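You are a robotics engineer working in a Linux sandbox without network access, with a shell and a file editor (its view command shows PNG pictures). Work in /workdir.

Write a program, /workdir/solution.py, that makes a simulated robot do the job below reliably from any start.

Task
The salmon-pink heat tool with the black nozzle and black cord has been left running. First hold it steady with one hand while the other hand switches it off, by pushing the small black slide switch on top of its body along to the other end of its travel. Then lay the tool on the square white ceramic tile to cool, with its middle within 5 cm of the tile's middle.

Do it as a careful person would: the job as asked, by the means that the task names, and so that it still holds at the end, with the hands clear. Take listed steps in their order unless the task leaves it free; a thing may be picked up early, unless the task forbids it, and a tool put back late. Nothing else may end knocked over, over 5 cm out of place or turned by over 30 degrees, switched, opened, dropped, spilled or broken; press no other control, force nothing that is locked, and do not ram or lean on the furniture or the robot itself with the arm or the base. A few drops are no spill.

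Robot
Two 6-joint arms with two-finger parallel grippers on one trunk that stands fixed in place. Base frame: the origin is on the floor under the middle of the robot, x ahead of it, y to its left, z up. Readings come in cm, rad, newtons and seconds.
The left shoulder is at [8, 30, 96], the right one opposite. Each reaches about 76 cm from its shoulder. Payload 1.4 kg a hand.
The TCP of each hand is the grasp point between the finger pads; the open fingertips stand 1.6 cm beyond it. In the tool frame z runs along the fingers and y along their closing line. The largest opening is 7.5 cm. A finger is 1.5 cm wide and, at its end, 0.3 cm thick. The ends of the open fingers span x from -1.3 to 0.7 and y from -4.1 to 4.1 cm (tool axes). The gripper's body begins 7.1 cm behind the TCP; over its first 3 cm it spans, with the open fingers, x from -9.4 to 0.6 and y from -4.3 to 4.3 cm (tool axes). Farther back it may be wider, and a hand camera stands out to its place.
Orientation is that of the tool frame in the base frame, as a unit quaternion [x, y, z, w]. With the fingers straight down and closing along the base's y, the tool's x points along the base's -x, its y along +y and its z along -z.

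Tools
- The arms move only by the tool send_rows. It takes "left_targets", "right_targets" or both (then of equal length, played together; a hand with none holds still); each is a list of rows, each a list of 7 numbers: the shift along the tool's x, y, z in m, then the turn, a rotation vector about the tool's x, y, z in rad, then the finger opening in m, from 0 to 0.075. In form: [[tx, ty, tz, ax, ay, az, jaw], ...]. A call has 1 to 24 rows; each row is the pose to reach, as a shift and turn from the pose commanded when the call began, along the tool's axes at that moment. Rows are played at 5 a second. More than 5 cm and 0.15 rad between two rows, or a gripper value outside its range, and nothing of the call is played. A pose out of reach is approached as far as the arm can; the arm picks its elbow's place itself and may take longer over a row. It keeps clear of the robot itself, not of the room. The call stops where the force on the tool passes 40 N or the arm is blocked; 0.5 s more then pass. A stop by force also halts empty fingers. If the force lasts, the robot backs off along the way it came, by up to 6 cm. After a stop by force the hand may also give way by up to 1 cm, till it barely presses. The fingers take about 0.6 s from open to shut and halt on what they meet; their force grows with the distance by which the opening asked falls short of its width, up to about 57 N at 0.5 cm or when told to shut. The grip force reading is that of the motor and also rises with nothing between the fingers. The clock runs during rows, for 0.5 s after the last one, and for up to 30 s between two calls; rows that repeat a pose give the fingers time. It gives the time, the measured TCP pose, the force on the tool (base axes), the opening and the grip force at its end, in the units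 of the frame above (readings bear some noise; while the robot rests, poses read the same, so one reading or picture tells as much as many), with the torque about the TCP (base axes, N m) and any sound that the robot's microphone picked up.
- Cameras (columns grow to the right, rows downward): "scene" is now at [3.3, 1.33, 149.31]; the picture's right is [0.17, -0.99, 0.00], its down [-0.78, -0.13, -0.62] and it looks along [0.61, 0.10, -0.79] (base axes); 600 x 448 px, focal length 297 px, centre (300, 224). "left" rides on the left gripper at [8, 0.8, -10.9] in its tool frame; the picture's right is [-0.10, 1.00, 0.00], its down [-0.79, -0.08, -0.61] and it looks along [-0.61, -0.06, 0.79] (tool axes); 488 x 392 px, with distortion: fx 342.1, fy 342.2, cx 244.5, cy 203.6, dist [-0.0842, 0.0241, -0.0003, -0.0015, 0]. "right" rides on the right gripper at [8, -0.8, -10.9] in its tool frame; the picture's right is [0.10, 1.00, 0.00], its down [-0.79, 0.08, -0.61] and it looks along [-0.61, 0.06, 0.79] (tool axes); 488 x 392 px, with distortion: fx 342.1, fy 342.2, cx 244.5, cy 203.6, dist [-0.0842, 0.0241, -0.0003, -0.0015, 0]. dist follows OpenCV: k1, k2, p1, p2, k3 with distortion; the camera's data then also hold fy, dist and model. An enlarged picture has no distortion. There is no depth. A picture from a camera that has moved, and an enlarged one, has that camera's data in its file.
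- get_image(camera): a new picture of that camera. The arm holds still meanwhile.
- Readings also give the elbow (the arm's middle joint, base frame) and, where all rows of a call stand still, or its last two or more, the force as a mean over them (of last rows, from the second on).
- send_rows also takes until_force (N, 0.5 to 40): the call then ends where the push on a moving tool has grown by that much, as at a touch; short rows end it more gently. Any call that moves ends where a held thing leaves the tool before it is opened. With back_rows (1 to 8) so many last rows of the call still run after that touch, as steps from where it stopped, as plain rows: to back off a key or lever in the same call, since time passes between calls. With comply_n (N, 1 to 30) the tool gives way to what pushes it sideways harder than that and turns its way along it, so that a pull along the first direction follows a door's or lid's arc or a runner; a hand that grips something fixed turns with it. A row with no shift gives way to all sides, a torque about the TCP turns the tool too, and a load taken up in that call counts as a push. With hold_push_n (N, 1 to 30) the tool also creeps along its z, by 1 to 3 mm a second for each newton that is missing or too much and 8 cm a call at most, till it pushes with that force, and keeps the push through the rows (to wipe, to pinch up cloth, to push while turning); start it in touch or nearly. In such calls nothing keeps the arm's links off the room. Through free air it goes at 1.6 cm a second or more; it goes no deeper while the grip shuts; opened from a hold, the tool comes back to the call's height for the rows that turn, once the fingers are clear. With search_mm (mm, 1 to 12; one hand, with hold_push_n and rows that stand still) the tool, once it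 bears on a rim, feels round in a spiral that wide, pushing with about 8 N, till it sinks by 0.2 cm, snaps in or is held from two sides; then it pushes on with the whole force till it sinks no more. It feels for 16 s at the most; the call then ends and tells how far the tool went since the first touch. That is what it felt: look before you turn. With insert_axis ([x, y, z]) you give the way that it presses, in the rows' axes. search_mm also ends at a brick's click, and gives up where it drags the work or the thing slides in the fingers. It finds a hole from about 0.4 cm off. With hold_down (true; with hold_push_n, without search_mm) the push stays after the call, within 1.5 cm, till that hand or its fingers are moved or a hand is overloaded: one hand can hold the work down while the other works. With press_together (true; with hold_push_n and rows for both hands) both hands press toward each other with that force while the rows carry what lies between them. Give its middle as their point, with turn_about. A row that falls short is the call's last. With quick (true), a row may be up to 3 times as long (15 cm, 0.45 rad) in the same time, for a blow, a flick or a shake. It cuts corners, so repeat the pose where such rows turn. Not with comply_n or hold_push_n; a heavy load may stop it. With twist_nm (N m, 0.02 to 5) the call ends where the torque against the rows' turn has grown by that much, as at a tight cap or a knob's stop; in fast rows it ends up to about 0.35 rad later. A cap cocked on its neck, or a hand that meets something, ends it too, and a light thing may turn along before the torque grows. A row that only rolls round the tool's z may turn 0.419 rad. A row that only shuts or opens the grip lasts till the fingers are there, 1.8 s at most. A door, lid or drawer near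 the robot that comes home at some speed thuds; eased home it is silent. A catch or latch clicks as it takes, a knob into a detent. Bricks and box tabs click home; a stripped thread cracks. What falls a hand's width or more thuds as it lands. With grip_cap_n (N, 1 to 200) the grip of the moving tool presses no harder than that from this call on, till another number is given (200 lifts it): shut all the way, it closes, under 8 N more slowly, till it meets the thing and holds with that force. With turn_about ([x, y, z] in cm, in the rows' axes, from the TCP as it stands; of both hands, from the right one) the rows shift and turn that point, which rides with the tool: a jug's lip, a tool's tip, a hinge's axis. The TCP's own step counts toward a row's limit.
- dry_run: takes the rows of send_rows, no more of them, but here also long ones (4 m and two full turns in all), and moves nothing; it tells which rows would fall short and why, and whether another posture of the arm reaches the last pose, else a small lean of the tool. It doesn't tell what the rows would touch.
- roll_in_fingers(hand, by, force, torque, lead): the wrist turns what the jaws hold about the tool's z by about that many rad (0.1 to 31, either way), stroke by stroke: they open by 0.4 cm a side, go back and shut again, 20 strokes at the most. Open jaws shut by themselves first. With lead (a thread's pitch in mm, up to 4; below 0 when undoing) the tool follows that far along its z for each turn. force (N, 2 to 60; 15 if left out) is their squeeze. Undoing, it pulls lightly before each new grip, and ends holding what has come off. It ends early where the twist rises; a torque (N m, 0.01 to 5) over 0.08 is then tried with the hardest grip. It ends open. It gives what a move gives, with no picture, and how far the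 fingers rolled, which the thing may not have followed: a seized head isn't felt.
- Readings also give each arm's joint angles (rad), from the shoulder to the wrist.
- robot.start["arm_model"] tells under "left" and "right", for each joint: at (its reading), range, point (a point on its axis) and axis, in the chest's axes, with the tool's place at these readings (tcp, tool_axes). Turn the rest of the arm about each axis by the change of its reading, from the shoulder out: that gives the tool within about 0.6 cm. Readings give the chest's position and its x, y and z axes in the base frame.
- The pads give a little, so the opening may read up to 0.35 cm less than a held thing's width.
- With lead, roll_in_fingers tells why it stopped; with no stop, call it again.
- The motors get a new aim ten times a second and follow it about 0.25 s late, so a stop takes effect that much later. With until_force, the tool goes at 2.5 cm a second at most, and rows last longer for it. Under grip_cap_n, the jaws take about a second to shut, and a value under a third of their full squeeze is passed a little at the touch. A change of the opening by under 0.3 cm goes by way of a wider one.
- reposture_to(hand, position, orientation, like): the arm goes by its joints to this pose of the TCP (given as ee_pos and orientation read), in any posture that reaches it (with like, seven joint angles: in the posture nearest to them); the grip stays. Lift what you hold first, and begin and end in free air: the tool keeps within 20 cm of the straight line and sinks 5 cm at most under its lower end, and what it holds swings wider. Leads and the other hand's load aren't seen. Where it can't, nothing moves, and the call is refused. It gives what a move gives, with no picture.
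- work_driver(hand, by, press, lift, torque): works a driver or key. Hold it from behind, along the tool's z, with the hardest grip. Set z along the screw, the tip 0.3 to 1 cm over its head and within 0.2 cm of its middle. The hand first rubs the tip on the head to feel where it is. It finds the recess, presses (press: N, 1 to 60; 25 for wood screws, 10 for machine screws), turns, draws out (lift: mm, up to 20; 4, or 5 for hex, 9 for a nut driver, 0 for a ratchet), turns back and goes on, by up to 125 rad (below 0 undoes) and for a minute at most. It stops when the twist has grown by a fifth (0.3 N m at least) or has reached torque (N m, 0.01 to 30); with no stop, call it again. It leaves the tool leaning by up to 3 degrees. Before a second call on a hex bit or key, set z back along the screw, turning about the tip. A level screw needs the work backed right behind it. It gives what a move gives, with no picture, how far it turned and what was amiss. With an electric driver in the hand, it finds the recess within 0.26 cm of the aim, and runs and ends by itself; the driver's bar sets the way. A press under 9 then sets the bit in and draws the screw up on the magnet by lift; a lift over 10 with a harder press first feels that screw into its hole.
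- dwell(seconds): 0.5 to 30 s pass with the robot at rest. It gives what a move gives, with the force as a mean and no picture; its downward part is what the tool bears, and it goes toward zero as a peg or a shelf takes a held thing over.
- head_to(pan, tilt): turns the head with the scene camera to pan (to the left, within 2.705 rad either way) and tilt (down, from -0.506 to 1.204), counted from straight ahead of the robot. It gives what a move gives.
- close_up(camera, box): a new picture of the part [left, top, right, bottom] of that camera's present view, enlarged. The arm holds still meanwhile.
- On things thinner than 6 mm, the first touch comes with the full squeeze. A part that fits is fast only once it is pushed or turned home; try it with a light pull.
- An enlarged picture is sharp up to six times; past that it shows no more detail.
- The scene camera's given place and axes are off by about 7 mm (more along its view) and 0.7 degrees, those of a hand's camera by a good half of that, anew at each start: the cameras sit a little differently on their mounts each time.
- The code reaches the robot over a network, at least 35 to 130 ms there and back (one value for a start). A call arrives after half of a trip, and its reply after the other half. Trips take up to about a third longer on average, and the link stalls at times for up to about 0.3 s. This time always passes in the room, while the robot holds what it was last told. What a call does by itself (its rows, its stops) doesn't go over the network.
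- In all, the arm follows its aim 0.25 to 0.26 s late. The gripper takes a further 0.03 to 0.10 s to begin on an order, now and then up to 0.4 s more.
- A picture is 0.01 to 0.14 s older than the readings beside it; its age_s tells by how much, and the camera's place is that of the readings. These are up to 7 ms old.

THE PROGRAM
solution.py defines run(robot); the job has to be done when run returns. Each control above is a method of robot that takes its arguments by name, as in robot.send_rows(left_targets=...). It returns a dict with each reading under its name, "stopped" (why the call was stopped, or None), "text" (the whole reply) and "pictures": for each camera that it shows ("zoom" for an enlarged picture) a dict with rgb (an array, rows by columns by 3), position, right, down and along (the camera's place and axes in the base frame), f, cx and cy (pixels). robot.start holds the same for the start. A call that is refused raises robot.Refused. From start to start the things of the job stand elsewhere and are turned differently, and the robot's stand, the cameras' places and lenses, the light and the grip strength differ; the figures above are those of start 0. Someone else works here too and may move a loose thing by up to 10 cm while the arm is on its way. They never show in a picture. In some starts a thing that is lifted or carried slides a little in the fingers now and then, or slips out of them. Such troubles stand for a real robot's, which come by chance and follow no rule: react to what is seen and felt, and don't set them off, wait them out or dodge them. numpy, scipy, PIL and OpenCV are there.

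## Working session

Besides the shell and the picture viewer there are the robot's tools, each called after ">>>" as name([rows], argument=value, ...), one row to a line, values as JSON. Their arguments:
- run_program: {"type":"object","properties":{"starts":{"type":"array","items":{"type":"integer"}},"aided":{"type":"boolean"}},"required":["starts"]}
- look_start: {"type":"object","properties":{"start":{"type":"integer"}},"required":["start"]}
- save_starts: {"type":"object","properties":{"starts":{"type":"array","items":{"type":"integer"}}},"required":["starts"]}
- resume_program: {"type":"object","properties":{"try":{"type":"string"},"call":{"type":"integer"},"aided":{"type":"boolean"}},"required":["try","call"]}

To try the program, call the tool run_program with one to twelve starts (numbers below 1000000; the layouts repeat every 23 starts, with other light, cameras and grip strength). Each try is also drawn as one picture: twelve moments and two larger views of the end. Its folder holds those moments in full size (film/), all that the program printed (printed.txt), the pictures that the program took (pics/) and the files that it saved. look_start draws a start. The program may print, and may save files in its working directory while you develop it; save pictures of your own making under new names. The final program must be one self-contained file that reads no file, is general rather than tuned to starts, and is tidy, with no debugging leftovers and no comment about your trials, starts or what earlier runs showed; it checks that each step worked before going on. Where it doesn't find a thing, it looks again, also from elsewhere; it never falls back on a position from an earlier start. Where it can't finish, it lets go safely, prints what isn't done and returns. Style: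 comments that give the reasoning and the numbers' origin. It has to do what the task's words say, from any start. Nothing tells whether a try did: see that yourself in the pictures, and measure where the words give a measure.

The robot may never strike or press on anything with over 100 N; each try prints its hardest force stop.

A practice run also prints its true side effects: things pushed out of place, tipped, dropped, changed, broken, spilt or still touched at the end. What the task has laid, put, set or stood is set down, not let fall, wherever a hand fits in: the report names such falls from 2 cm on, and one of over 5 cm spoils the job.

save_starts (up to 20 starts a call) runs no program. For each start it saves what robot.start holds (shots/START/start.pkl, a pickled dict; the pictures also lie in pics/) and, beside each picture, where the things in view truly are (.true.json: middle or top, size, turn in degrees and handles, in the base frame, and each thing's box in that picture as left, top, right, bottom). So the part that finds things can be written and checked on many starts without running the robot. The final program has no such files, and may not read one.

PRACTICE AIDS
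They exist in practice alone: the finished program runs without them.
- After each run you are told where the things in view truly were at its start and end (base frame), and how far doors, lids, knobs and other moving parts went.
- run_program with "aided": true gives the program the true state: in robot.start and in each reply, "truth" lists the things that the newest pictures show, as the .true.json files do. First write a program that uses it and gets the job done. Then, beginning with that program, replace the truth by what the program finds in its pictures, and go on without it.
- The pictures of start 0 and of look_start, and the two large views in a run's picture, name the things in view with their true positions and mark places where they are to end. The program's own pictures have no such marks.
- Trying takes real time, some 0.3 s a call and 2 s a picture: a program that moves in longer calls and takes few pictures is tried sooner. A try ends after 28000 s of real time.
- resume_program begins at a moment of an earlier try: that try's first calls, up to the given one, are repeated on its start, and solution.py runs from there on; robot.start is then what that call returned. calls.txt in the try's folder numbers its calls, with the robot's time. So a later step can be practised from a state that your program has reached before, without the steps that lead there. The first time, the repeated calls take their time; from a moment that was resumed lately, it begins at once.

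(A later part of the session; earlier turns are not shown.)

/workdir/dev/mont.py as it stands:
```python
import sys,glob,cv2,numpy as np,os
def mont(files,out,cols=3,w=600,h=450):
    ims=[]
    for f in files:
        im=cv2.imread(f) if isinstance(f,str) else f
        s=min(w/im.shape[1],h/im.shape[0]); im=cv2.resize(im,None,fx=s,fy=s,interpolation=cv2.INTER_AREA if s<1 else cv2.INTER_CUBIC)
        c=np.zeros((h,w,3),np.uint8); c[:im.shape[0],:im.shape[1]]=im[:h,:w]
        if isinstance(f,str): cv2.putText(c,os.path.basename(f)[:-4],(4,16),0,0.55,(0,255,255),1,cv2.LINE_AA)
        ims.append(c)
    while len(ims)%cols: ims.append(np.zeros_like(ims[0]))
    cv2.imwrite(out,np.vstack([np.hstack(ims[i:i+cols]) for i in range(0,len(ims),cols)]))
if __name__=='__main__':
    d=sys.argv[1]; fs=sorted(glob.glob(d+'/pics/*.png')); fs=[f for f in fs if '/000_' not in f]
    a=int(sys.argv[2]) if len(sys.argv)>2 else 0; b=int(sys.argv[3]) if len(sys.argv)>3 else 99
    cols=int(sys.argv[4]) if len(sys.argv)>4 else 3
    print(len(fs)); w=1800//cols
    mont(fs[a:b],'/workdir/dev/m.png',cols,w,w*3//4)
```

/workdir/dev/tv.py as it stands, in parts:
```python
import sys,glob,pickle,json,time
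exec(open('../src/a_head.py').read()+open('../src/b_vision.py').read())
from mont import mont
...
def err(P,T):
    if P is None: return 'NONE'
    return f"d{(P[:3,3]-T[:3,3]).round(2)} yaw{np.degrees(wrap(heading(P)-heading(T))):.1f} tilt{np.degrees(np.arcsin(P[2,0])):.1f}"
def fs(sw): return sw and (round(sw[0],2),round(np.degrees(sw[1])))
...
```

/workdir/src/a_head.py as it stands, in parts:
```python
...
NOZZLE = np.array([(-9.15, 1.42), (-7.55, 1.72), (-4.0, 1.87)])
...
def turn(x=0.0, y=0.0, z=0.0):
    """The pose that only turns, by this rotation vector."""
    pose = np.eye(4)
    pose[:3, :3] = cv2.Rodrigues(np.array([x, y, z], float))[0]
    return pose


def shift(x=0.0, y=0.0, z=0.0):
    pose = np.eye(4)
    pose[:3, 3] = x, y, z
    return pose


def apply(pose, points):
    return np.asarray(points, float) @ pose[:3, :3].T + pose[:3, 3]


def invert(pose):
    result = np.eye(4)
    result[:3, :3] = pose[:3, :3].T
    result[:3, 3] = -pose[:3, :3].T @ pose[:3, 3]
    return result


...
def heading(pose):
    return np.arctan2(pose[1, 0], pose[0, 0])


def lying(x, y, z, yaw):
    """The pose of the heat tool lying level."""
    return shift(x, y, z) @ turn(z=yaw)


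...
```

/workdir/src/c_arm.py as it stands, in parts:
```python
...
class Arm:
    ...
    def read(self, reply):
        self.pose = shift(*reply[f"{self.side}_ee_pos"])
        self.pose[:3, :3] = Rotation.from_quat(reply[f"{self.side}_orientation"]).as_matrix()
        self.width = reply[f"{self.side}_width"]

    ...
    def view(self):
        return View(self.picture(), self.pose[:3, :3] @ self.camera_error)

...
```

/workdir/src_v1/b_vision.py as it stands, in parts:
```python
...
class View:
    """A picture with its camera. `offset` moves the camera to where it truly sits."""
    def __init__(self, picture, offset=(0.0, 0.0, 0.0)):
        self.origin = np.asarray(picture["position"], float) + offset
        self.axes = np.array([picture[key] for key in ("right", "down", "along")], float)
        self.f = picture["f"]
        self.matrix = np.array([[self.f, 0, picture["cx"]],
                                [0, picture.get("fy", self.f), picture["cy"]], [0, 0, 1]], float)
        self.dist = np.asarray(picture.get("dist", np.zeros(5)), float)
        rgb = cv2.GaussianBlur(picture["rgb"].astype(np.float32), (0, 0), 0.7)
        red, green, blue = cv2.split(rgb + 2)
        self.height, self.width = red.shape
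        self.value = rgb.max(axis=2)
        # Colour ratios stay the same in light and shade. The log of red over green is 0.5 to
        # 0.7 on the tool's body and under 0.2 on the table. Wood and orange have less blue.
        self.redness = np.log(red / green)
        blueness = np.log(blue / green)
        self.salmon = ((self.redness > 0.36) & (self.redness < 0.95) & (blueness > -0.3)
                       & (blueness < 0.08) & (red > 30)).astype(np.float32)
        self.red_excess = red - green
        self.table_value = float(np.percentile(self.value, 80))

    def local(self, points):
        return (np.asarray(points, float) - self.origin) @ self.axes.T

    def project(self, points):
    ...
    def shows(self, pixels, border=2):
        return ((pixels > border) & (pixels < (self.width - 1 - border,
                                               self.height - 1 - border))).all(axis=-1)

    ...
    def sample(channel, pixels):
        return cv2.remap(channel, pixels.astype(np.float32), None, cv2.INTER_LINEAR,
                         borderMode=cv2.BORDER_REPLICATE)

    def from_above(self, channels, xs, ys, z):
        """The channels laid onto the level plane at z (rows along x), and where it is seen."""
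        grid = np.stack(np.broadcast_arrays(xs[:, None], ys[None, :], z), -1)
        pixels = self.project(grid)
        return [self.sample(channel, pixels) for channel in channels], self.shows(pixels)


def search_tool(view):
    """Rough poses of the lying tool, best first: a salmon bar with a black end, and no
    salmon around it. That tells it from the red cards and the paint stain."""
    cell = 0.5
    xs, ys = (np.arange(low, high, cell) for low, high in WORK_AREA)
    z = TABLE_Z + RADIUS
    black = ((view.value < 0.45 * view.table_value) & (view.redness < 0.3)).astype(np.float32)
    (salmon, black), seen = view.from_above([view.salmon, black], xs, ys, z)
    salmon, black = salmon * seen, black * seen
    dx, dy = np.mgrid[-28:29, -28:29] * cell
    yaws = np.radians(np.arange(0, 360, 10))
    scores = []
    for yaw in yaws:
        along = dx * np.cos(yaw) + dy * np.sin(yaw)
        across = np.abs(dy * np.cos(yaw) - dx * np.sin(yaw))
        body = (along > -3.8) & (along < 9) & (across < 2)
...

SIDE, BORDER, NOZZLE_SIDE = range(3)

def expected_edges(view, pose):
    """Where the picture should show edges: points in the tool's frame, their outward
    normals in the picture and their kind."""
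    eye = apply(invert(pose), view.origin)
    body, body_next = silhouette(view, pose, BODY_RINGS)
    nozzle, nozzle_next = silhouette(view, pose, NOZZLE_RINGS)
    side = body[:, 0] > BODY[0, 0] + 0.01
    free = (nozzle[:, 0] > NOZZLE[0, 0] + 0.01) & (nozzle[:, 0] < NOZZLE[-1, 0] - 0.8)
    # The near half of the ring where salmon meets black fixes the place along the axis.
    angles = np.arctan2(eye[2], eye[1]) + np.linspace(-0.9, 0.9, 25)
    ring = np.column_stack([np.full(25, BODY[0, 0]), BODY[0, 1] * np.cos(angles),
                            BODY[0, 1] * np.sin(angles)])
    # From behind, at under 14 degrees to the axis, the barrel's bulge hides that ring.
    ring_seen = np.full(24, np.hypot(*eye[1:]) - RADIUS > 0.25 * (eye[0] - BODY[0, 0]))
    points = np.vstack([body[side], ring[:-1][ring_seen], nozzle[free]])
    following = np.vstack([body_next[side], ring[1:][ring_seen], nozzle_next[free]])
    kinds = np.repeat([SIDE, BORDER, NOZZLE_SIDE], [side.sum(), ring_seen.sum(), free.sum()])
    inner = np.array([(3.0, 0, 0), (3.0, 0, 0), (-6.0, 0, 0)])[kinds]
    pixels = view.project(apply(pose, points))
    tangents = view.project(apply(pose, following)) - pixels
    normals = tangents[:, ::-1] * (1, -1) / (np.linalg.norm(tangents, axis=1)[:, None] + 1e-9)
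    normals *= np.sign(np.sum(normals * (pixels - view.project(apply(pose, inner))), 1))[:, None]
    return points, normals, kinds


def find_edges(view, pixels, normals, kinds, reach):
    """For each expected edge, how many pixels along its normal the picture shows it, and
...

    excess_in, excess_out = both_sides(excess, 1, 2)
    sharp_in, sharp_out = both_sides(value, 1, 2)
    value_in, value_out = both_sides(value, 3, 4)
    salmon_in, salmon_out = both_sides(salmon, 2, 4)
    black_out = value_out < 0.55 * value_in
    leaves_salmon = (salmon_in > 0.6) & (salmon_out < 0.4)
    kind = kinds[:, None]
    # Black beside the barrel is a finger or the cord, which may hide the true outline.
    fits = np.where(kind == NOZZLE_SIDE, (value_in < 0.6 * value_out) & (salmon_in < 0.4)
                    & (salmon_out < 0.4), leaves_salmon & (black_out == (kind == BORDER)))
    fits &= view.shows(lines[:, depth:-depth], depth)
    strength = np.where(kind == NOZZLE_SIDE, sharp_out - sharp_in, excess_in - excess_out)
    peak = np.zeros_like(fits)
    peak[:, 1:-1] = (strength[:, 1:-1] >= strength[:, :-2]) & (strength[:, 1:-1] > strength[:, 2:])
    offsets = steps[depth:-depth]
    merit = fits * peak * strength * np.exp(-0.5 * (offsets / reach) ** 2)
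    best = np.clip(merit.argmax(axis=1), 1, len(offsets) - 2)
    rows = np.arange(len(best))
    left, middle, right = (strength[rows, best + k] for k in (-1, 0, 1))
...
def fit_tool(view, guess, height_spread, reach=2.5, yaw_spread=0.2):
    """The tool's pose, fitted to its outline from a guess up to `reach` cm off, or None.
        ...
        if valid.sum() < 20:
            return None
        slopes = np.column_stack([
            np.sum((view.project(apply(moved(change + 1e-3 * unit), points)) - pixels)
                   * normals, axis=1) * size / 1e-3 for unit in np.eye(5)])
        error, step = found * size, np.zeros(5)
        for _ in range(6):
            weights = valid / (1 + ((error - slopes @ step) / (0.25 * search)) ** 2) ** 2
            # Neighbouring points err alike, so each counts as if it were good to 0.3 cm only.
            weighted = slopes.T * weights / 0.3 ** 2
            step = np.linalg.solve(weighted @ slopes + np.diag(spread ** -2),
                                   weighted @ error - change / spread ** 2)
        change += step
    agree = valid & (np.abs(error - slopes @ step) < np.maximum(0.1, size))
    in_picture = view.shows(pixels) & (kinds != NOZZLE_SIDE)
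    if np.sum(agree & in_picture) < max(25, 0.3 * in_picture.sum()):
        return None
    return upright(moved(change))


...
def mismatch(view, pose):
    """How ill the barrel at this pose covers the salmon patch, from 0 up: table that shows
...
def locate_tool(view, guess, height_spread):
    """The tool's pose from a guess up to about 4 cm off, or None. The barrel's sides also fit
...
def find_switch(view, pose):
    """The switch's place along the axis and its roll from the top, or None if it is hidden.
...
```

View /workdir/dev/m.png

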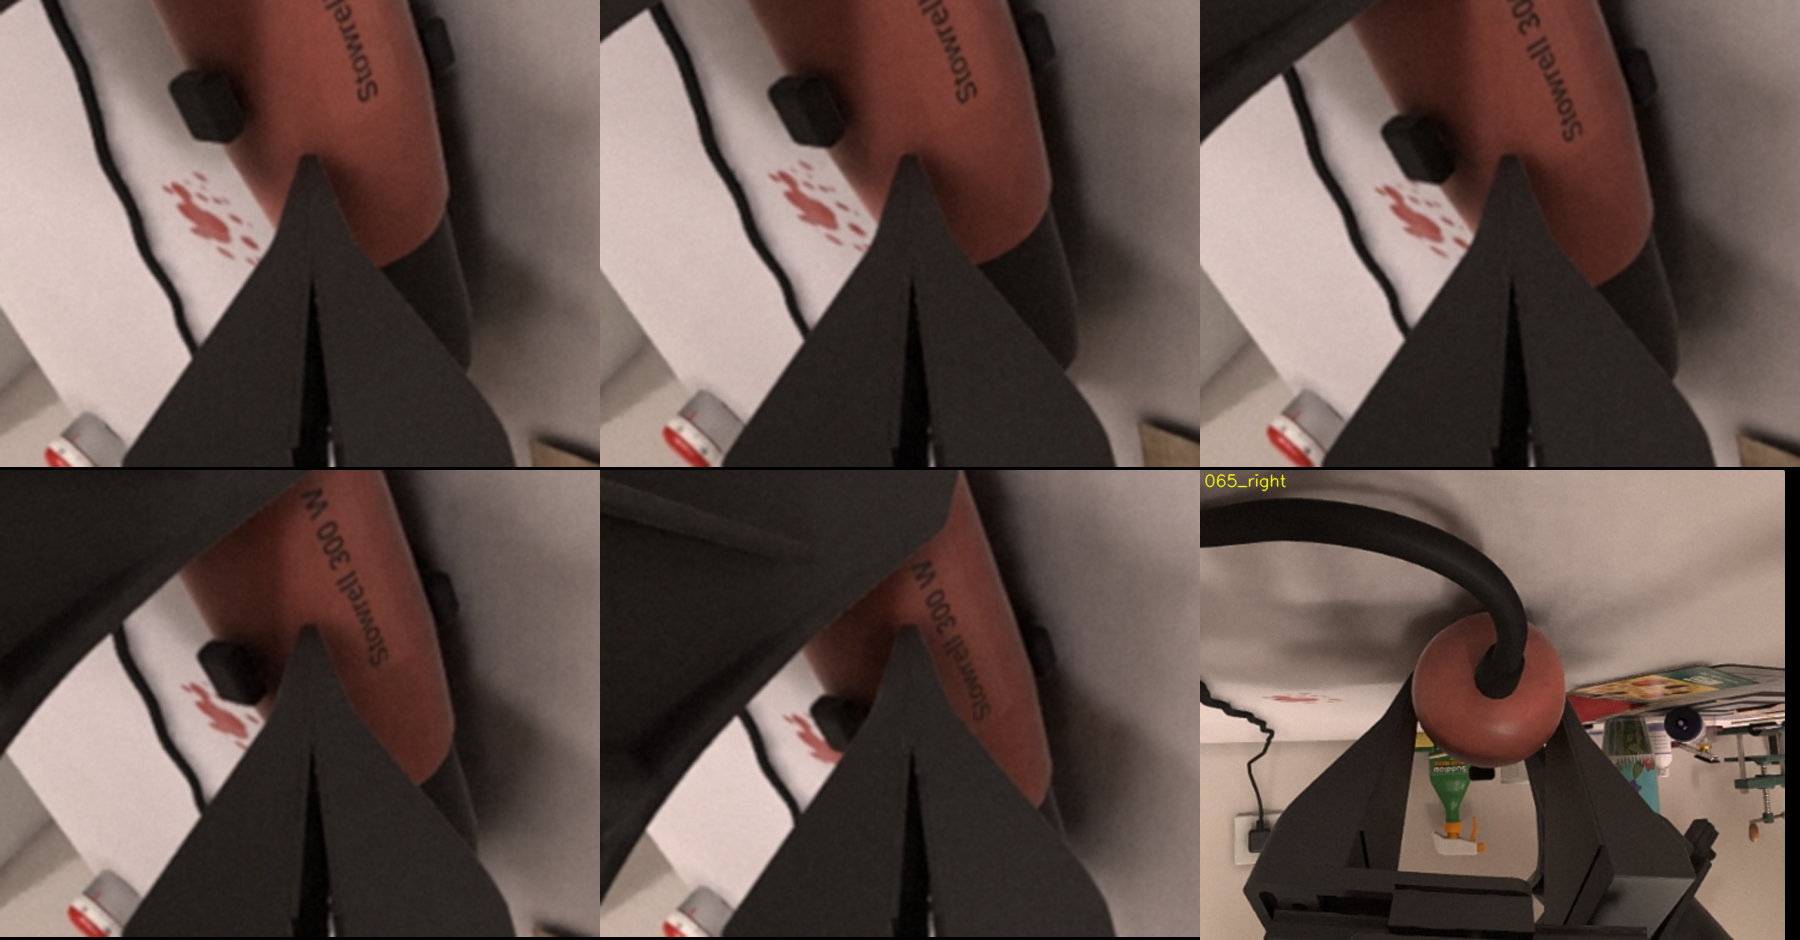

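```bash
cd /workdir/dev; cat ../runs/012_start4/pics/046_left.json; cat > h4.py <<'EOF'
import sys,glob,json
exec(''.join(open('../src/'+f).read() for f in('a_head.py','b_vision.py','c_arm.py','d_plan.py')))
def load(f):
    p=json.load(open(f[:-4]+'.json')); p=p.get('camera',p) if isinstance(p.get('camera'),dict) else p
    p['rgb']=cv2.imread(f)[:,:,::-1].copy(); return p
def hand_of(p,side):
    s=1 if side=='left' else -1
    A=np.array([[-0.10*s,1,0],[-0.79,-0.08*s,-0.61],[-0.61,-0.06*s,0.79]]); u,_,vt=np.linalg.svd(A); A=u@vt
    W=np.array([p[k] for k in('right','down','along')]); H=np.eye(4); H[:3,:3]=W.T@A
    H[:3,3]=np.array(p['position'])-H[:3,:3]@(8,0.8*s,-10.9); return H
if __name__=='__main__':
  for f in ['../runs/011_start4/pics/0%d_left.png'%n for n in(31,33,52,71)]+sorted(glob.glob('../runs/012_start4/pics/*left.png')):
    p=load(f); H=hand_of(p,'left'); v=View(p,H[:3,:3]@(0.03,-0.21,-0.15))
    T=locate_tool(v,lying(51.3,18.4,79.7,np.radians(-165)),0.8)
    if T is None: print(f,None); continue
    sw=find_switch(v,T); F=T@turn(x=sw[1] if sw else 0)
    print(f[-12:],T[:3,3].round(2),round(np.degrees(heading(T))),sw and np.round(sw,2),'tip',apply(invert(F)@H,[(0.45,0,1.6),(-1.05,0,1.6)]).round(2).tolist(), 'px',v.project(apply(H,(0.45,0,1.6))).round(1))
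EOF
python3 h4.py
```

```text
{"position": [42.52, 26.6, 87.98], "right": [0.1671, 0.78, -0.6031], "down": [0.6371, 0.3814, 0.6697], "along": [0.7524, -0.4961, -0.4333], "f": 342.1, "cx": 244.5, "cy": 203.6, "fy": 342.2, "dist": [-0.0842, 0.0241, -0.0003, -0.0015, 0], "model": "radial", "age_s": 0.049}031_left.png [51.19 18.47 79.96] -167 [0.84 0.06] tip [[0.55, -4.67, 9.82], [-0.92, -4.5, 10.06]] px [248.2 163.6]
033_left.png [51.33 18.1  79.66] -168 [0.96 0.08] tip [[0.79, -2.49, 7.32], [-0.67, -2.29, 7.57]] px [248.2 163.6]
052_left.png [51.59 18.25 79.53] -167 [0.96 0.06] tip [[1.03, -1.87, 6.17], [-0.43, -1.63, 6.4]] px [248.2 163.6]
071_left.png [51.78 18.16 79.37] -167 [1.04 0.09] tip [[0.94, -1.74, 6.23], [-0.52, -1.48, 6.45]] px [248.2 163.6]
../runs/012_start4/pics/046_left.png None
../runs/012_start4/pics/050_left.png None
../runs/012_start4/pics/055_left.png None
../runs/012_start4/pics/059_left.png None
../runs/012_start4/pics/064_left.png None
```

```bash
cd /workdir/dev; cat > h5.py <<'EOF'
from h4 import *
from mont import mont
ims=[]
def draw(p,v,T,H,txt=''):
    im=cv2.resize(np.clip(p['rgb'][:,:,::-1]*1.4,0,255).astype(np.uint8),None,fx=1.5,fy=1.5)
    pts,n,k=expected_edges(v,T)
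    for u in v.project(apply(T,pts))*1.5: cv2.circle(im,(int(u[0]),int(u[1])),1,(0,255,0),-1)
    for u in v.project(apply(T,[(x,0,2.4) for x in np.arange(-3,5,.5)]))*1.5: cv2.circle(im,(int(u[0]),int(u[1])),2,(255,255,0),-1)
    for u in v.project(apply(H,TIP_END))*1.5: cv2.circle(im,(int(u[0]),int(u[1])),2,(0,0,255),-1)
    cv2.putText(im,txt,(5,20),0,0.6,(0,255,255),2); return im
for f in ['../runs/011_start4/pics/0%d_left.png'%n for n in(31,33)]+sorted(glob.glob('../runs/012_start4/pics/*left.png'))[:4]:
    p=load(f); H=hand_of(p,'left'); v=View(p,H[:3,:3]@(0.03,-0.21,-0.15))
    G=lying(51.3,18.1,79.6,np.radians(-167))
    T=fit_tool(v,G,0.8,reach=1.5,yaw_spread=0.05)
    print(f[-12:],T is not None and (T[:3,3].round(2),np.degrees(heading(T)).round(),round(mismatch(v,T),2),find_switch(v,T),apply(invert(T)@H,[(0.45,0,1.6),(-1.05,0,1.6)]).round(2).tolist()))
    ims.append(draw(p,v,G if T is None else T,H,'guess' if T is None else 'fit'))
mont(ims,'m.png',3,640,520)
EOF
python3 h5.py
```

```text
031_left.png (array([51.64, 18.14, 79.54]), np.float64(-167.0), np.float64(0.01), (0.9600000000000003, 0.0641740357822683), [[1.02, -5.69, 9.93], [-0.45, -5.54, 10.18]])
033_left.png (array([51.61, 17.9 , 79.42]), np.float64(-167.0), np.float64(0.01), (1.0400000000000003, 0.0791890334688268), [[0.94, -3.29, 7.35], [-0.52, -3.09, 7.61]])
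046_left.png False
050_left.png False
055_left.png False
059_left.png False
```

View /workdir/dev/m.png

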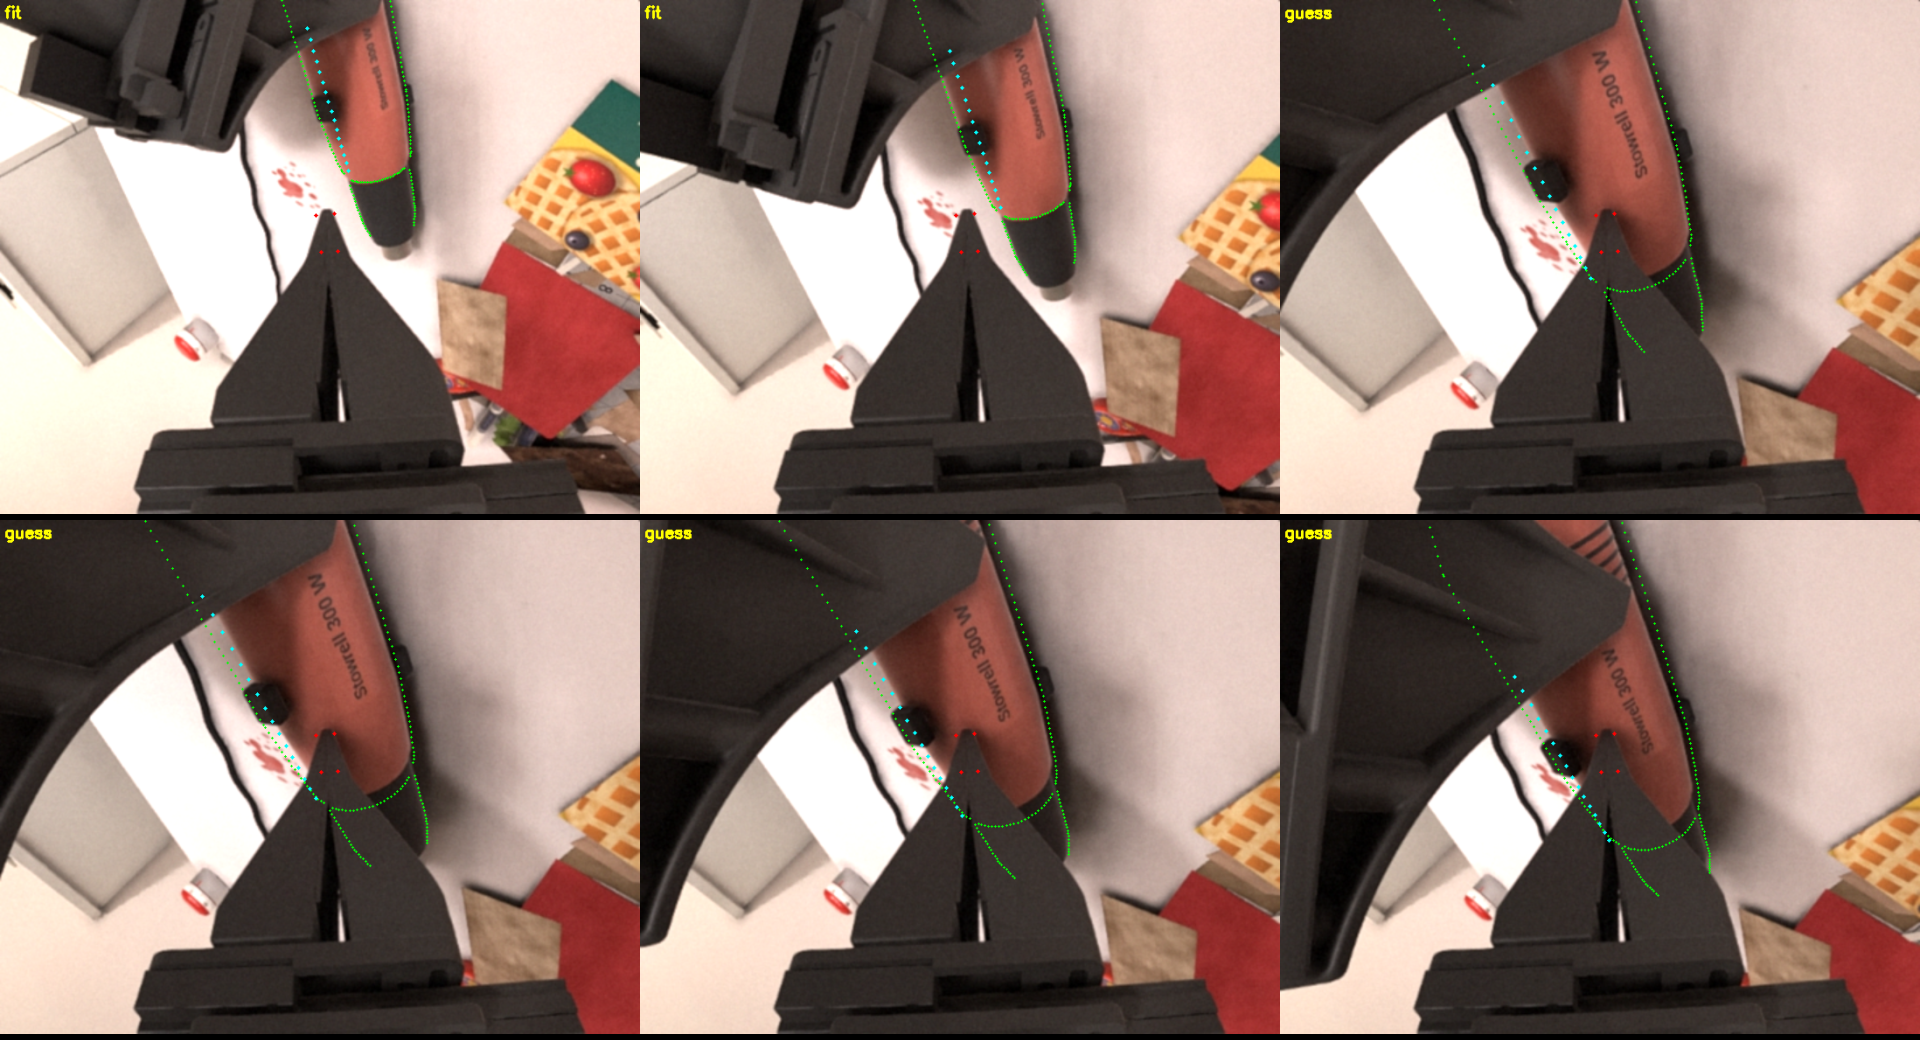

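```bash
cd /workdir/dev; cat > h6.py <<'EOF'
from h4 import *
from mont import mont
ims=[]
for f in ['../runs/011_start4/pics/0%d_left.png'%n for n in(31,33)]+sorted(glob.glob('../runs/012_start4/pics/*left.png'))[:1]:
    p=load(f); H=hand_of(p,'left'); v=View(p,H[:3,:3]@(0.03,-0.21,-0.15))
    T=lying(51.3,18.1,79.6,np.radians(-167))
    for i in range(6):
        N=fit_tool(v,T,2,reach=1.5)
        if N is None: break
        T=N; print(f[-12:],T[:3,3].round(2),np.degrees(heading(T)).round(),np.degrees(np.arcsin(T[2,0])).round())
    im=cv2.resize(np.clip(p['rgb'][:,:,::-1]*1.4,0,255).astype(np.uint8),None,fx=3,fy=3,interpolation=cv2.INTER_CUBIC)
    pts,n,k=expected_edges(v,T); px=v.project(apply(T,pts)); fo,va=find_edges(v,px,n,k,10)
    for u,nn,d,ok in zip(px,n,fo,va):
        q=(u+.33)*3; cv2.circle(im,(int(q[0]),int(q[1])),1,(0,255,0),-1)
        if ok: q=(u+nn*d+.33)*3; cv2.circle(im,(int(q[0]),int(q[1])),2,(255,0,0),-1)
    ims.append(im[0:700,450:1050])
mont(ims,'m.png',3,600,700)
EOF
python3 h6.py
```

```text
031_left.png [50.23 19.21 80.9 ] -165.0 -1.0
031_left.png [50.01 19.36 81.09] -165.0 -2.0
031_left.png [49.99 19.36 81.1 ] -165.0 -2.0
031_left.png [50.   19.36 81.08] -165.0 -2.0
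031_left.png [50.02 19.34 81.07] -165.0 -2.0
031_left.png [50.03 19.34 81.05] -165.0 -2.0
033_left.png [51.8  17.78 79.27] -167.0 -0.0
033_left.png [52.   17.65 79.1 ] -166.0 -0.0
033_left.png [52.13 17.56 78.98] -166.0 -1.0
033_left.png [52.23 17.48 78.89] -166.0 -1.0
033_left.png [52.31 17.43 78.83] -165.0 -1.0
033_left.png [52.36 17.39 78.78] -165.0 -2.0
```

View /workdir/dev/m.png

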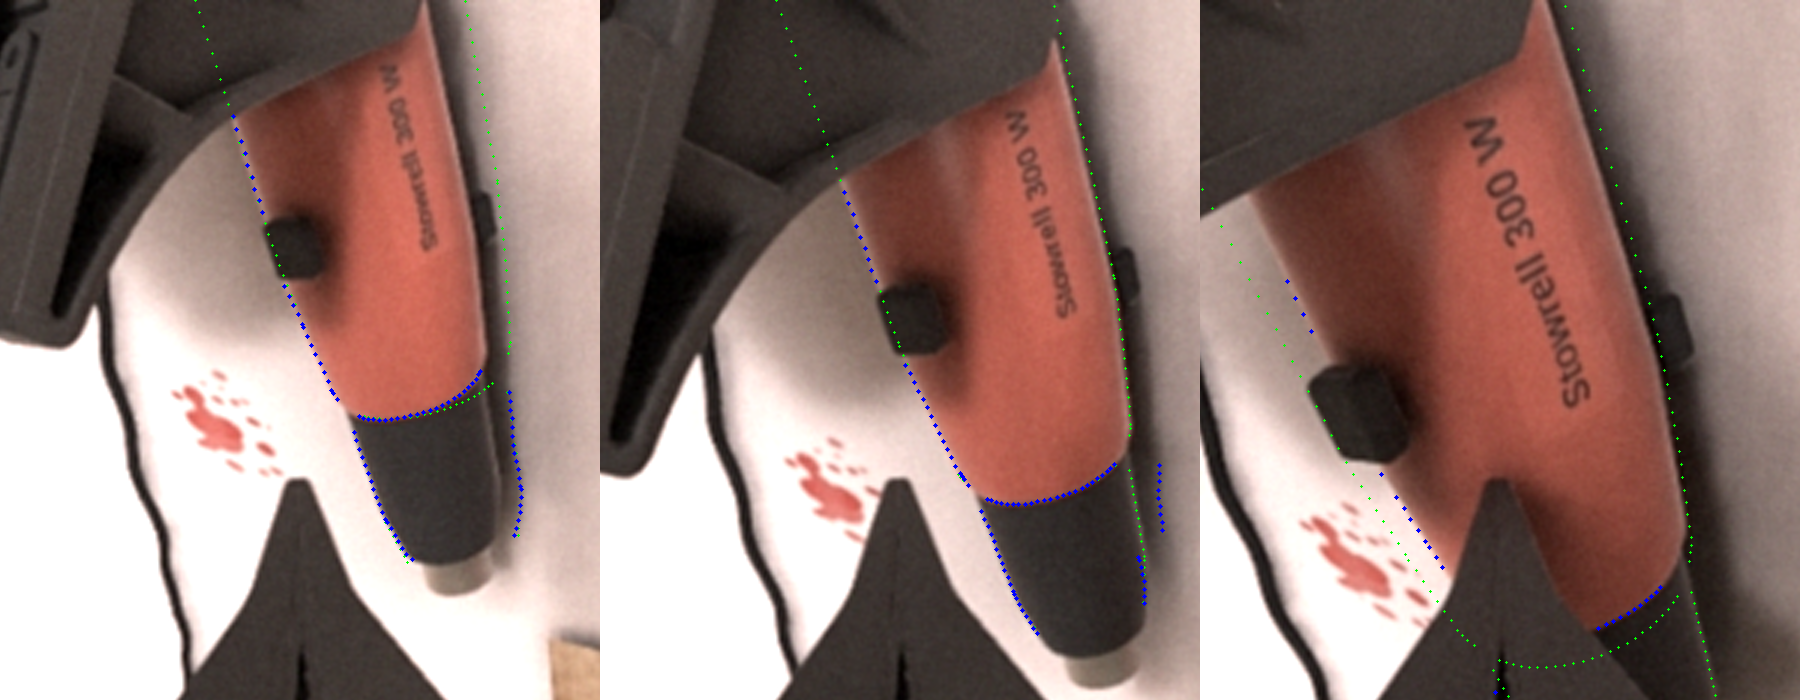

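```bash
cd /workdir; python3 - <<'EOF'
s=open('src/b_vision.py').read()
s=s.replace('''        self.table_value = float(np.percentile(self.value, 80))
''','''        self.table_value = float(np.percentile(self.value, 80))
        self.black = ((self.value < 0.45 * self.table_value)
                      & (self.redness < 0.3)).astype(np.float32)
''')
s=s.replace('''    black = ((view.value < 0.45 * view.table_value) & (view.redness < 0.3)).astype(np.float32)
    (salmon, black), seen = view.from_above([view.salmon, black], xs, ys, z)''','''    (salmon, black), seen = view.from_above([view.salmon, view.black], xs, ys, z)''')
s=s.replace("SIDE, BORDER, NOZZLE_SIDE = range(3)","SIDE, BORDER, NOZZLE_SIDE, UNDERSIDE = range(4)")
s=s.replace('''    free = (nozzle[:, 0] > NOZZLE[0, 0] + 0.01) & (nozzle[:, 0] < NOZZLE[-1, 0] - 0.8)
''','''    # The nozzle's underside melts into its shadow.
    free = ((nozzle[:, 0] > NOZZLE[0, 0] + 0.01) & (nozzle[:, 0] < NOZZLE[-1, 0] - 0.8)
            & (nozzle[:, 2] > -0.7))
''')
s=s.replace('''    pixels = view.project(apply(pose, points))
    tangents =''','''    kinds[(kinds == SIDE) & (points[:, 2] < -0.9)] = UNDERSIDE
    pixels = view.project(apply(pose, points))
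    tangents =''')
s=s.replace('''    # Black beside the barrel is a finger or the cord, which may hide the true outline.
''','''    # Black beside the barrel is a finger or the cord, which may hide the true outline.
    # Under the barrel it is just its shadow.
''')
s=s.replace("leaves_salmon & (black_out == (kind == BORDER)))","\n                    leaves_salmon & ((black_out == (kind == BORDER)) | (kind == UNDERSIDE)))").replace("& (salmon_out < 0.4), \n","& (salmon_out < 0.4),\n")
s=s.replace('''    in_picture = view.shows(pixels) & (kinds != NOZZLE_SIDE)
    if np.sum(agree & in_picture) < max(25, 0.3 * in_picture.sum()):''','''    hidden = view.sample(view.black, (pixels - 0.3 / size[:, None] * normals)[None])[0] > 0.5
    in_sight = view.shows(pixels) & (kinds != NOZZLE_SIDE) & ~hidden
    if np.sum(agree & in_sight) < max(25, 0.35 * in_sight.sum()):''')
open('src/b_vision.py','w').write(s)
EOF
cd dev; python3 h6.py | awk 'NR%6==1||NR%6==0'; python3 h5.py; sed -n 1,60p tv.py; cat t7.py | head -30
```

```text
031_left.png [52.72 17.33 78.53] -165.0 -1.0
031_left.png [52.78 17.28 78.45] -164.0 -3.0
033_left.png [52.58 17.24 78.62] -165.0 -1.0
033_left.png [52.63 17.19 78.53] -163.0 -3.0
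046_left.png [52.19 17.28 78.61] -166.0 0.0
046_left.png [52.38 17.16 78.42] -164.0 -2.0
031_left.png (array([52.02, 17.76, 79.34]), np.float64(-166.0), np.float64(0.02), (1.12, 0.0938317368246431), [[1.45, -6.16, 10.09], [-0.01, -5.99, 10.38]])
033_left.png (array([51.92, 17.59, 79.32]), np.float64(-166.0), np.float64(0.02), (1.1600000000000001, 0.12257796839307013), [[1.27, -3.69, 7.42], [-0.19, -3.46, 7.71]])
046_left.png (array([51.04, 17.84, 79.56]), np.float64(-166.0), np.float64(0.06), (1.0800000000000003, 0.35698286406022495), [[-1.52, -0.53, 1.1], [-2.97, -0.3, 1.43]])
050_left.png (array([51.03, 17.76, 79.51]), np.float64(-166.0), np.float64(0.05), (1.2000000000000002, 0.3531000583410251), [[-1.41, -0.61, 1.22], [-2.83, -0.38, 1.63]])
055_left.png (array([50.98, 17.69, 79.51]), np.float64(-166.0), np.float64(0.03), (1.2400000000000002, 0.3673388978225558), [[-0.58, -0.73, 1.12], [-2.01, -0.52, 1.52]])
059_left.png (array([50.95, 17.62, 79.54]), np.float64(-167.0), np.float64(0.02), (0.16000000000000003, 0.6919531321199901), [[0.67, -0.91, 0.88], [-0.76, -0.69, 1.28]])
import sys,glob,pickle,json,time
exec(open('../src/a_head.py').read()+open('../src/b_vision.py').read())
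from mont import mont
def thing(tr,name):
    for t in tr or []:
        if t['name']==name: return t
def TT(t): return lying(*t['centre'],np.radians(t['yaw']))
def draw(pic,view,pose,sw=None,tag=''):
    im=pic['rgb'][:,:,::-1].copy()
    if pose is not None:
        pts,n,k=expected_edges(view,pose)
        for p,kk in zip(view.project(apply(pose,pts)),k): cv2.circle(im,(int(round(p[0])),int(round(p[1]))),1,[(0,255,0),(255,255,0),(0,255,255)][kk],-1)
        if sw:
            pass
            b=np.array(list(itertools.product(*SWITCH_BOX)))
            cv2.polylines(im,[cv2.convexHull(np.round(view.project(apply(pose@turn(x=sw[1]),b+(sw[0],0,0)))).astype(np.int32))],True,(255,0,255),1)
    cv2.putText(im,tag,(4,22),0,0.8,(0,255,255),2)
    return im
def err(P,T):
    if P is None: return 'NONE'
    return f"d{(P[:3,3]-T[:3,3]).round(2)} yaw{np.degrees(wrap(heading(P)-heading(T))):.1f} tilt{np.degrees(np.arcsin(P[2,0])):.1f}"
def fs(sw): return sw and (round(sw[0],2),round(np.degrees(sw[1])))
def terr(P,t): return 'NONE' if P is None else f"{(P[:2,3]-t['top'][:2]).round(1)} {((np.degrees(heading(P))-t['yaw']+45)%90-45):.0f}"
if __name__=='__main__':
    for i in range(23):
        s=pickle.load(open(f'../shots/{i}/start.pkl','rb')); th=json.load(open(f'../shots/{i}/pics/000_scene.true.json'))['things']
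        v=View(s['pictures']['scene']); t0=time.time(); c=search_tool(v); t1=time.time(); tile=find_tile(v)
        print(i,len(c),err(c[0] if c else None,TT(thing(th,'craft heat tool'))),'tile',terr(tile,thing(th,'drying tile')),round(t1-t0,2),round(time.time()-t1,2))
from tv import *
from scipy.optimize import least_squares
from scipy.sparse import lil_matrix
views=[]
for d in sorted(glob.glob('../runs/006_*')):
    log=pickle.load(open(d+'/log.pkl','rb')); L={e['tag']:e for e in log}
    T=TT(thing(L['startscene']['truth'],'craft heat tool'))
    m=mount_error(View(L['startleft']['pic']),L['startleft']['L'])
    views.append((d[12:]+'z',View(L['tool']['pic']),T,L['tool']['pic']))
    for tag in('hover','near'): views.append((d[12:]+tag,View(L[tag]['pic'],L[tag]['L'][:3,:3]@m),T,L[tag]['pic']))
log=pickle.load(open('../runs/005_start17/log.pkl','rb')); mr=mount_error(View(log[1]['pic']),log[1]['R'])
for e in log:
    t=thing(e['truth'],'craft heat tool')
    if t: T=TT(t)
    if e['tag'] in('r8','r4.5') and e['pic']['rgb'].shape[1]==488 and np.linalg.norm(e['pic']['position']-apply(e['R'],(8,-.8,-10.9)))<2:
        views.append((e['tag'],View(e['pic'],e['R'][:3,:3]@mr),T,e['pic']))
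if __name__=='__main__':
    data=[]
    for n,v,T,_ in views:
        P=fit_tool(v,T,1.5)
        if P is None or np.linalg.norm(P[:3,3]-T[:3,3])>2.5: print('skip',n); continue
        pts,nor,k=expected_edges(v,P); w=apply(P,pts); px=v.project(w); size=v.local(w)[:,2]/v.f
        f,ok=find_edges(v,px,nor,k,max(.25/np.median(size),3)); ok&=abs(f*size)<.3
        data.append((v.origin,v.rays((px+f[:,None]*nor)[ok]),k[ok],P,v.local(w)[ok,2]))
    XS=np.array([-4,-3.65,-2,-0.15,1.5,4,7.35,8.2,8.85,9.2,9.55]); R0=np.interp(XS,*BODY.T)
    XN=NOZZLE[:,0]; N0=NOZZLE[:,1]
    def res(p):
        r=p[:len(XS)]; rn=p[len(XS):len(XS)+3]; xr=p[14]; rr=p[15]; out=[]
        for i,(o,rays,k,P,dep) in enumerate(data):
            c=p[16+5*i:21+5*i]; Q=invert(shift(*c[:3])@P@turn(0,c[3],c[4])); O=apply(Q,o); Dn=rays@Q[:3,:3].T
```

```bash
cd /workdir; sed -i 's/so each counts as if it were good to 0.3 cm only./so each counts as if it were good to 0.2 cm only./; s/weighted = slopes.T \* weights \/ 0.3 \*\* 2/weighted = slopes.T * weights \/ 0.2 ** 2/' src/b_vision.py; cd dev; sed -i 's/(0,255,255)\]\[kk\]/(0,255,255),(255,0,0)][kk]/' tv.py; cat > h7.py <<'EOF'
from h4 import *
for f in ['../runs/011_start4/pics/0%d_left.png'%n for n in(31,33)]+sorted(glob.glob('../runs/012_start4/pics/*left.png')):
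    p=load(f); H=hand_of(p,'left'); v=View(p,H[:3,:3]@(0.03,-0.21,-0.15))
    for G in (lying(51.3,18.1,79.6,np.radians(-167)),lying(52.5,17.2,78.5,np.radians(-163))):
      for T in (locate_tool(v,G,2),):
        sw=T is not None and find_switch(v,T)
        print(f[-12:],T is not None and (T[:3,3].round(2),int(np.degrees(heading(T))),round(mismatch(v,T),2),sw and np.round(sw,2),apply(invert(T@turn(x=sw[1] if sw else 0))@H,[(0.45,0,1.6)]).round(2).tolist()))
EOF
python3 h7.py; cat > h8.py <<'EOF'
from t7 import *
rng=np.random.default_rng(0)
for n,v,T,_ in views:
    R=[locate_tool(v,shift(*rng.normal(0,.8,3)*(1,1,0 if n.endswith('z') else 1))@T@turn(z=rng.normal(0,.05)),0.5 if n.endswith('z') else 2) for _ in range(2)]
    print(n,[err(P,T) for P in R],R[0] is not None and fs(find_switch(v,R[0])))
EOF
python3 h8.py
```

```text
031_left.png (array([52.75, 17.31, 78.5 ]), -164, np.float64(0.01), array([1.16, 0.08]), [[1.37, -5.86, 11.55]])
031_left.png (array([52.77, 17.3 , 78.47]), -164, np.float64(0.01), array([1.16, 0.08]), [[1.31, -5.88, 11.58]])
033_left.png (array([52.64, 17.2 , 78.55]), -164, np.float64(0.01), array([1.16, 0.09]), [[1.31, -3.51, 8.63]])
033_left.png (array([52.68, 17.18, 78.51]), -164, np.float64(0.01), array([1.2 , 0.09]), [[1.3, -3.54, 8.67]])
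046_left.png (array([52.32, 17.19, 78.47]), -164, np.float64(0.01), array([1.24, 0.16]), [[-0.55, -1.09, 2.35]])
046_left.png (array([53.54, 16.67, 77.57]), -166, np.float64(0.01), array([1.84, 0.04]), [[0.6, -2.13, 3.15]])
050_left.png (array([52.36, 17.11, 78.48]), -164, np.float64(0.01), array([1.32, 0.16]), [[-0.38, -1.17, 2.43]])
050_left.png (array([53.57, 16.62, 77.65]), -166, np.float64(0.01), array([1.84, 0.04]), [[0.75, -2.19, 3.15]])
055_left.png (array([52.41, 17.08, 78.51]), -165, np.float64(0.01), array([1.4 , 0.19]), [[0.6, -1.26, 2.38]])
055_left.png (array([53.82, 16.52, 77.58]), -166, np.float64(0.01), array([1.76, 0.03]), [[1.87, -2.45, 3.12]])
059_left.png (array([52.47, 18.57, 80.35]), -168, np.float64(0.04), array([0.16, 0.51]), [[2.36, -0.18, 0.18]])
059_left.png (array([53.84, 16.51, 77.72]), -165, np.float64(0.0), array([0.16, 0.41]), [[3.16, -1.38, 3.57]])
064_left.png (array([51.78, 18.42, 80.41]), -168, np.float64(0.02), array([0.16, 0.51]), [[3.06, -0.41, 0.03]])
064_left.png (array([52.52, 16.82, 78.45]), -165, np.float64(0.0), array([0.16, 0.45]), [[3.33, -1.28, 2.61]])
start0z ['d[ 0.19 -0.77  0.05] yaw1.7 tilt0.7', 'd[ 0.17 -0.77  0.07] yaw1.7 tilt0.7'] (1.04, 2)
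start0hover ['d[ 0.45 -0.01 -0.17] yaw0.7 tilt-0.2', 'd[ 0.45 -0.02 -0.17] yaw0.8 tilt-0.1'] (0.76, 2)
start0near ['d[ 0.25 -0.4   0.08] yaw0.9 tilt0.9', 'd[ 0.26 -0.13  0.15] yaw0.2 tilt-0.7'] (0.92, 0)
start1z ['d[-1.43  0.44 -0.14] yaw0.5 tilt-0.6', 'd[-1.46  0.43 -0.11] yaw0.5 tilt-0.6'] (1.0, 0)
start1hover ['d[-0.5   0.23 -0.62] yaw-1.8 tilt-0.3', 'd[-0.51  0.21 -0.56] yaw-1.7 tilt-0.7'] (1.08, 2)
start1near ['d[-0.32  0.12 -0.3 ] yaw-1.9 tilt-1.3', 'd[-0.32  0.13 -0.32] yaw-1.9 tilt-1.3'] (1.04, 2)
start10z ['d[ 0.93  0.34 -0.25] yaw-0.5 tilt-0.9', 'd[ 0.92  0.34 -0.23] yaw-0.3 tilt-1.1'] (1.04, 0)
start10hover ['d[-0.    0.03 -0.11] yaw-0.5 tilt-0.5', 'd[ 0.    0.02 -0.05] yaw-0.5 tilt-1.0'] (0.96, 0)
start10near ['d[ 0.1   0.1  -0.02] yaw-0.1 tilt-0.4', 'd[ 0.1   0.08 -0.04] yaw-0.1 tilt-0.2'] (0.96, 0)
start12z ['d[0.71 0.61 0.14] yaw-0.1 tilt0.8', 'd[0.75 0.62 0.1 ] yaw-0.1 tilt0.9'] (1.0, 1)
start12hover ['d[-0.23 -0.04 -0.74] yaw-1.5 tilt-1.1', 'd[-0.26 -0.03 -0.71] yaw-1.5 tilt-1.1'] (1.08, 0)
start12near ['d[-0.16  0.07 -0.44] yaw-1.5 tilt-1.9', 'd[-0.17  0.07 -0.44] yaw-1.5 tilt-1.9'] (0.96, -1)
start14z ['d[1.26 0.28 0.2 ] yaw-0.1 tilt-1.8', 'd[1.26 0.28 0.21] yaw-0.1 tilt-1.8'] (0.92, 0)
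start14hover ['d[-0.41 -0.57  1.44] yaw1.1 tilt-2.9', 'd[-0.59 -0.53  1.63] yaw1.1 tilt-2.3'] (0.72, 4)
start14near ['d[ 0.41 -0.79  0.33] yaw1.0 tilt-1.5', 'd[ 0.4  -0.79  0.33] yaw1.0 tilt-1.6'] (1.16, 0)
start15z ['d[-0.18 -0.83 -0.08] yaw-0.5 tilt0.3', 'd[-0.17 -0.82 -0.1 ] yaw-0.5 tilt0.3'] (1.04, 0)
start15hover ['d[-0.65  1.22 -1.2 ] yaw-1.1 tilt3.3', 'd[-0.66  1.22 -1.19] yaw-1.1 tilt3.4'] (0.88, -3)
start15near ['d[-0.37  0.94 -0.98] yaw-1.2 tilt4.4', 'd[-0.38  0.94 -0.97] yaw-1.3 tilt4.4'] (0.92, -3)
start16z ['d[-0.    0.72  0.1 ] yaw-0.4 tilt0.9', 'd[-0.01  0.72  0.11] yaw-0.4 tilt0.9'] (1.04, 0)
start16hover ['d[ 2.87 -0.83  2.23] yaw-0.2 tilt6.9', 'd[ 2.88 -0.84  2.22] yaw-0.2 tilt7.0'] (1.0, 4)
start16near ['d[ 0.02 -0.22 -0.25] yaw0.0 tilt3.1', 'd[ 0.02 -0.22 -0.25] yaw0.0 tilt3.1'] (1.0, -1)
start19z ['d[ 1.11  0.08 -0.03] yaw-0.3 tilt0.9', 'd[ 1.11  0.08 -0.02] yaw-0.3 tilt0.9'] (1.04, 0)
start19hover ['d[ 0.6  -0.36  0.27] yaw-0.6 tilt0.3', 'd[ 0.62 -0.49  0.3 ] yaw-0.4 tilt-0.8'] (1.08, 2)
start19near ['d[ 0.42 -0.23  0.36] yaw-0.5 tilt-1.4', 'd[ 0.43 -0.23  0.28] yaw-0.7 tilt-2.0'] (1.0, 0)
start22z ['d[-1.08 -0.43 -0.38] yaw1.9 tilt2.1', 'd[-1.14 -0.44 -0.33] yaw1.9 tilt2.0'] (1.16, 2)
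start22hover ['d[ 0.19 -0.61 -0.43] yaw2.4 tilt-0.6', 'd[ 0.13 -0.56 -0.36] yaw2.4 tilt-0.4'] (1.04, 4)
start22near ['d[ 0.18 -0.27 -0.06] yaw2.3 tilt-0.5', 'd[ 0.19 -0.27 -0.06] yaw2.3 tilt-0.5'] (0.96, 5)
start27z ['d[-0.25  0.36 -0.14] yaw0.0 tilt1.9', 'd[-0.22  0.37 -0.18] yaw0.0 tilt1.9'] (1.2, 0)
start27hover ['d[ 0.78 -0.59  0.12] yaw-1.3 tilt-1.6', 'd[ 0.8  -0.58  0.09] yaw-1.3 tilt-1.7'] (1.08, 2)
start27near ['d[ 0.39 -0.65  0.28] yaw-1.5 tilt-2.2', 'd[ 0.37 -0.65  0.28] yaw-1.5 tilt-2.3'] (1.0, 2)
start6z ['d[ 0.79 -1.21 -0.43] yaw1.0 tilt-0.4', 'd[ 0.78 -1.21 -0.43] yaw1.5 tilt0.2'] (1.0, 1)
start6hover ['d[ 0.45 -0.15 -0.13] yaw-3.5 tilt0.3', 'd[ 0.44 -0.14 -0.11] yaw-3.5 tilt0.4'] (0.96, 2)
start6near ['d[ 0.34 -0.32 -0.07] yaw-3.5 tilt0.5', 'd[ 0.34 -0.32 -0.07] yaw-3.5 tilt0.4'] (0.96, 1)
start9z ['d[0.86 0.94 0.06] yaw-0.2 tilt1.4', 'd[0.88 0.94 0.04] yaw-0.2 tilt1.4'] (1.0, 0)
start9hover ['d[ 0.4  -0.02  0.07] yaw-1.7 tilt0.4', 'd[ 0.4  -0.01  0.05] yaw-1.7 tilt0.5'] (0.76, 1)
start9near ['d[-0.02 -0.41  0.24] yaw-1.8 tilt1.8', 'd[-0.02 -0.41  0.24] yaw-1.8 tilt1.8'] (0.96, 0)
r8 ['d[-0.5   0.24  0.46] yaw-1.7 tilt0.8', 'd[-0.5   0.25  0.46] yaw-1.5 tilt1.0'] (1.04, 2)
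r4.5 ['d[-0.39  0.2   0.42] yaw-1.5 tilt0.9', 'd[-0.4   0.17  0.44] yaw-1.7 tilt0.7'] (1.08, 2)
```

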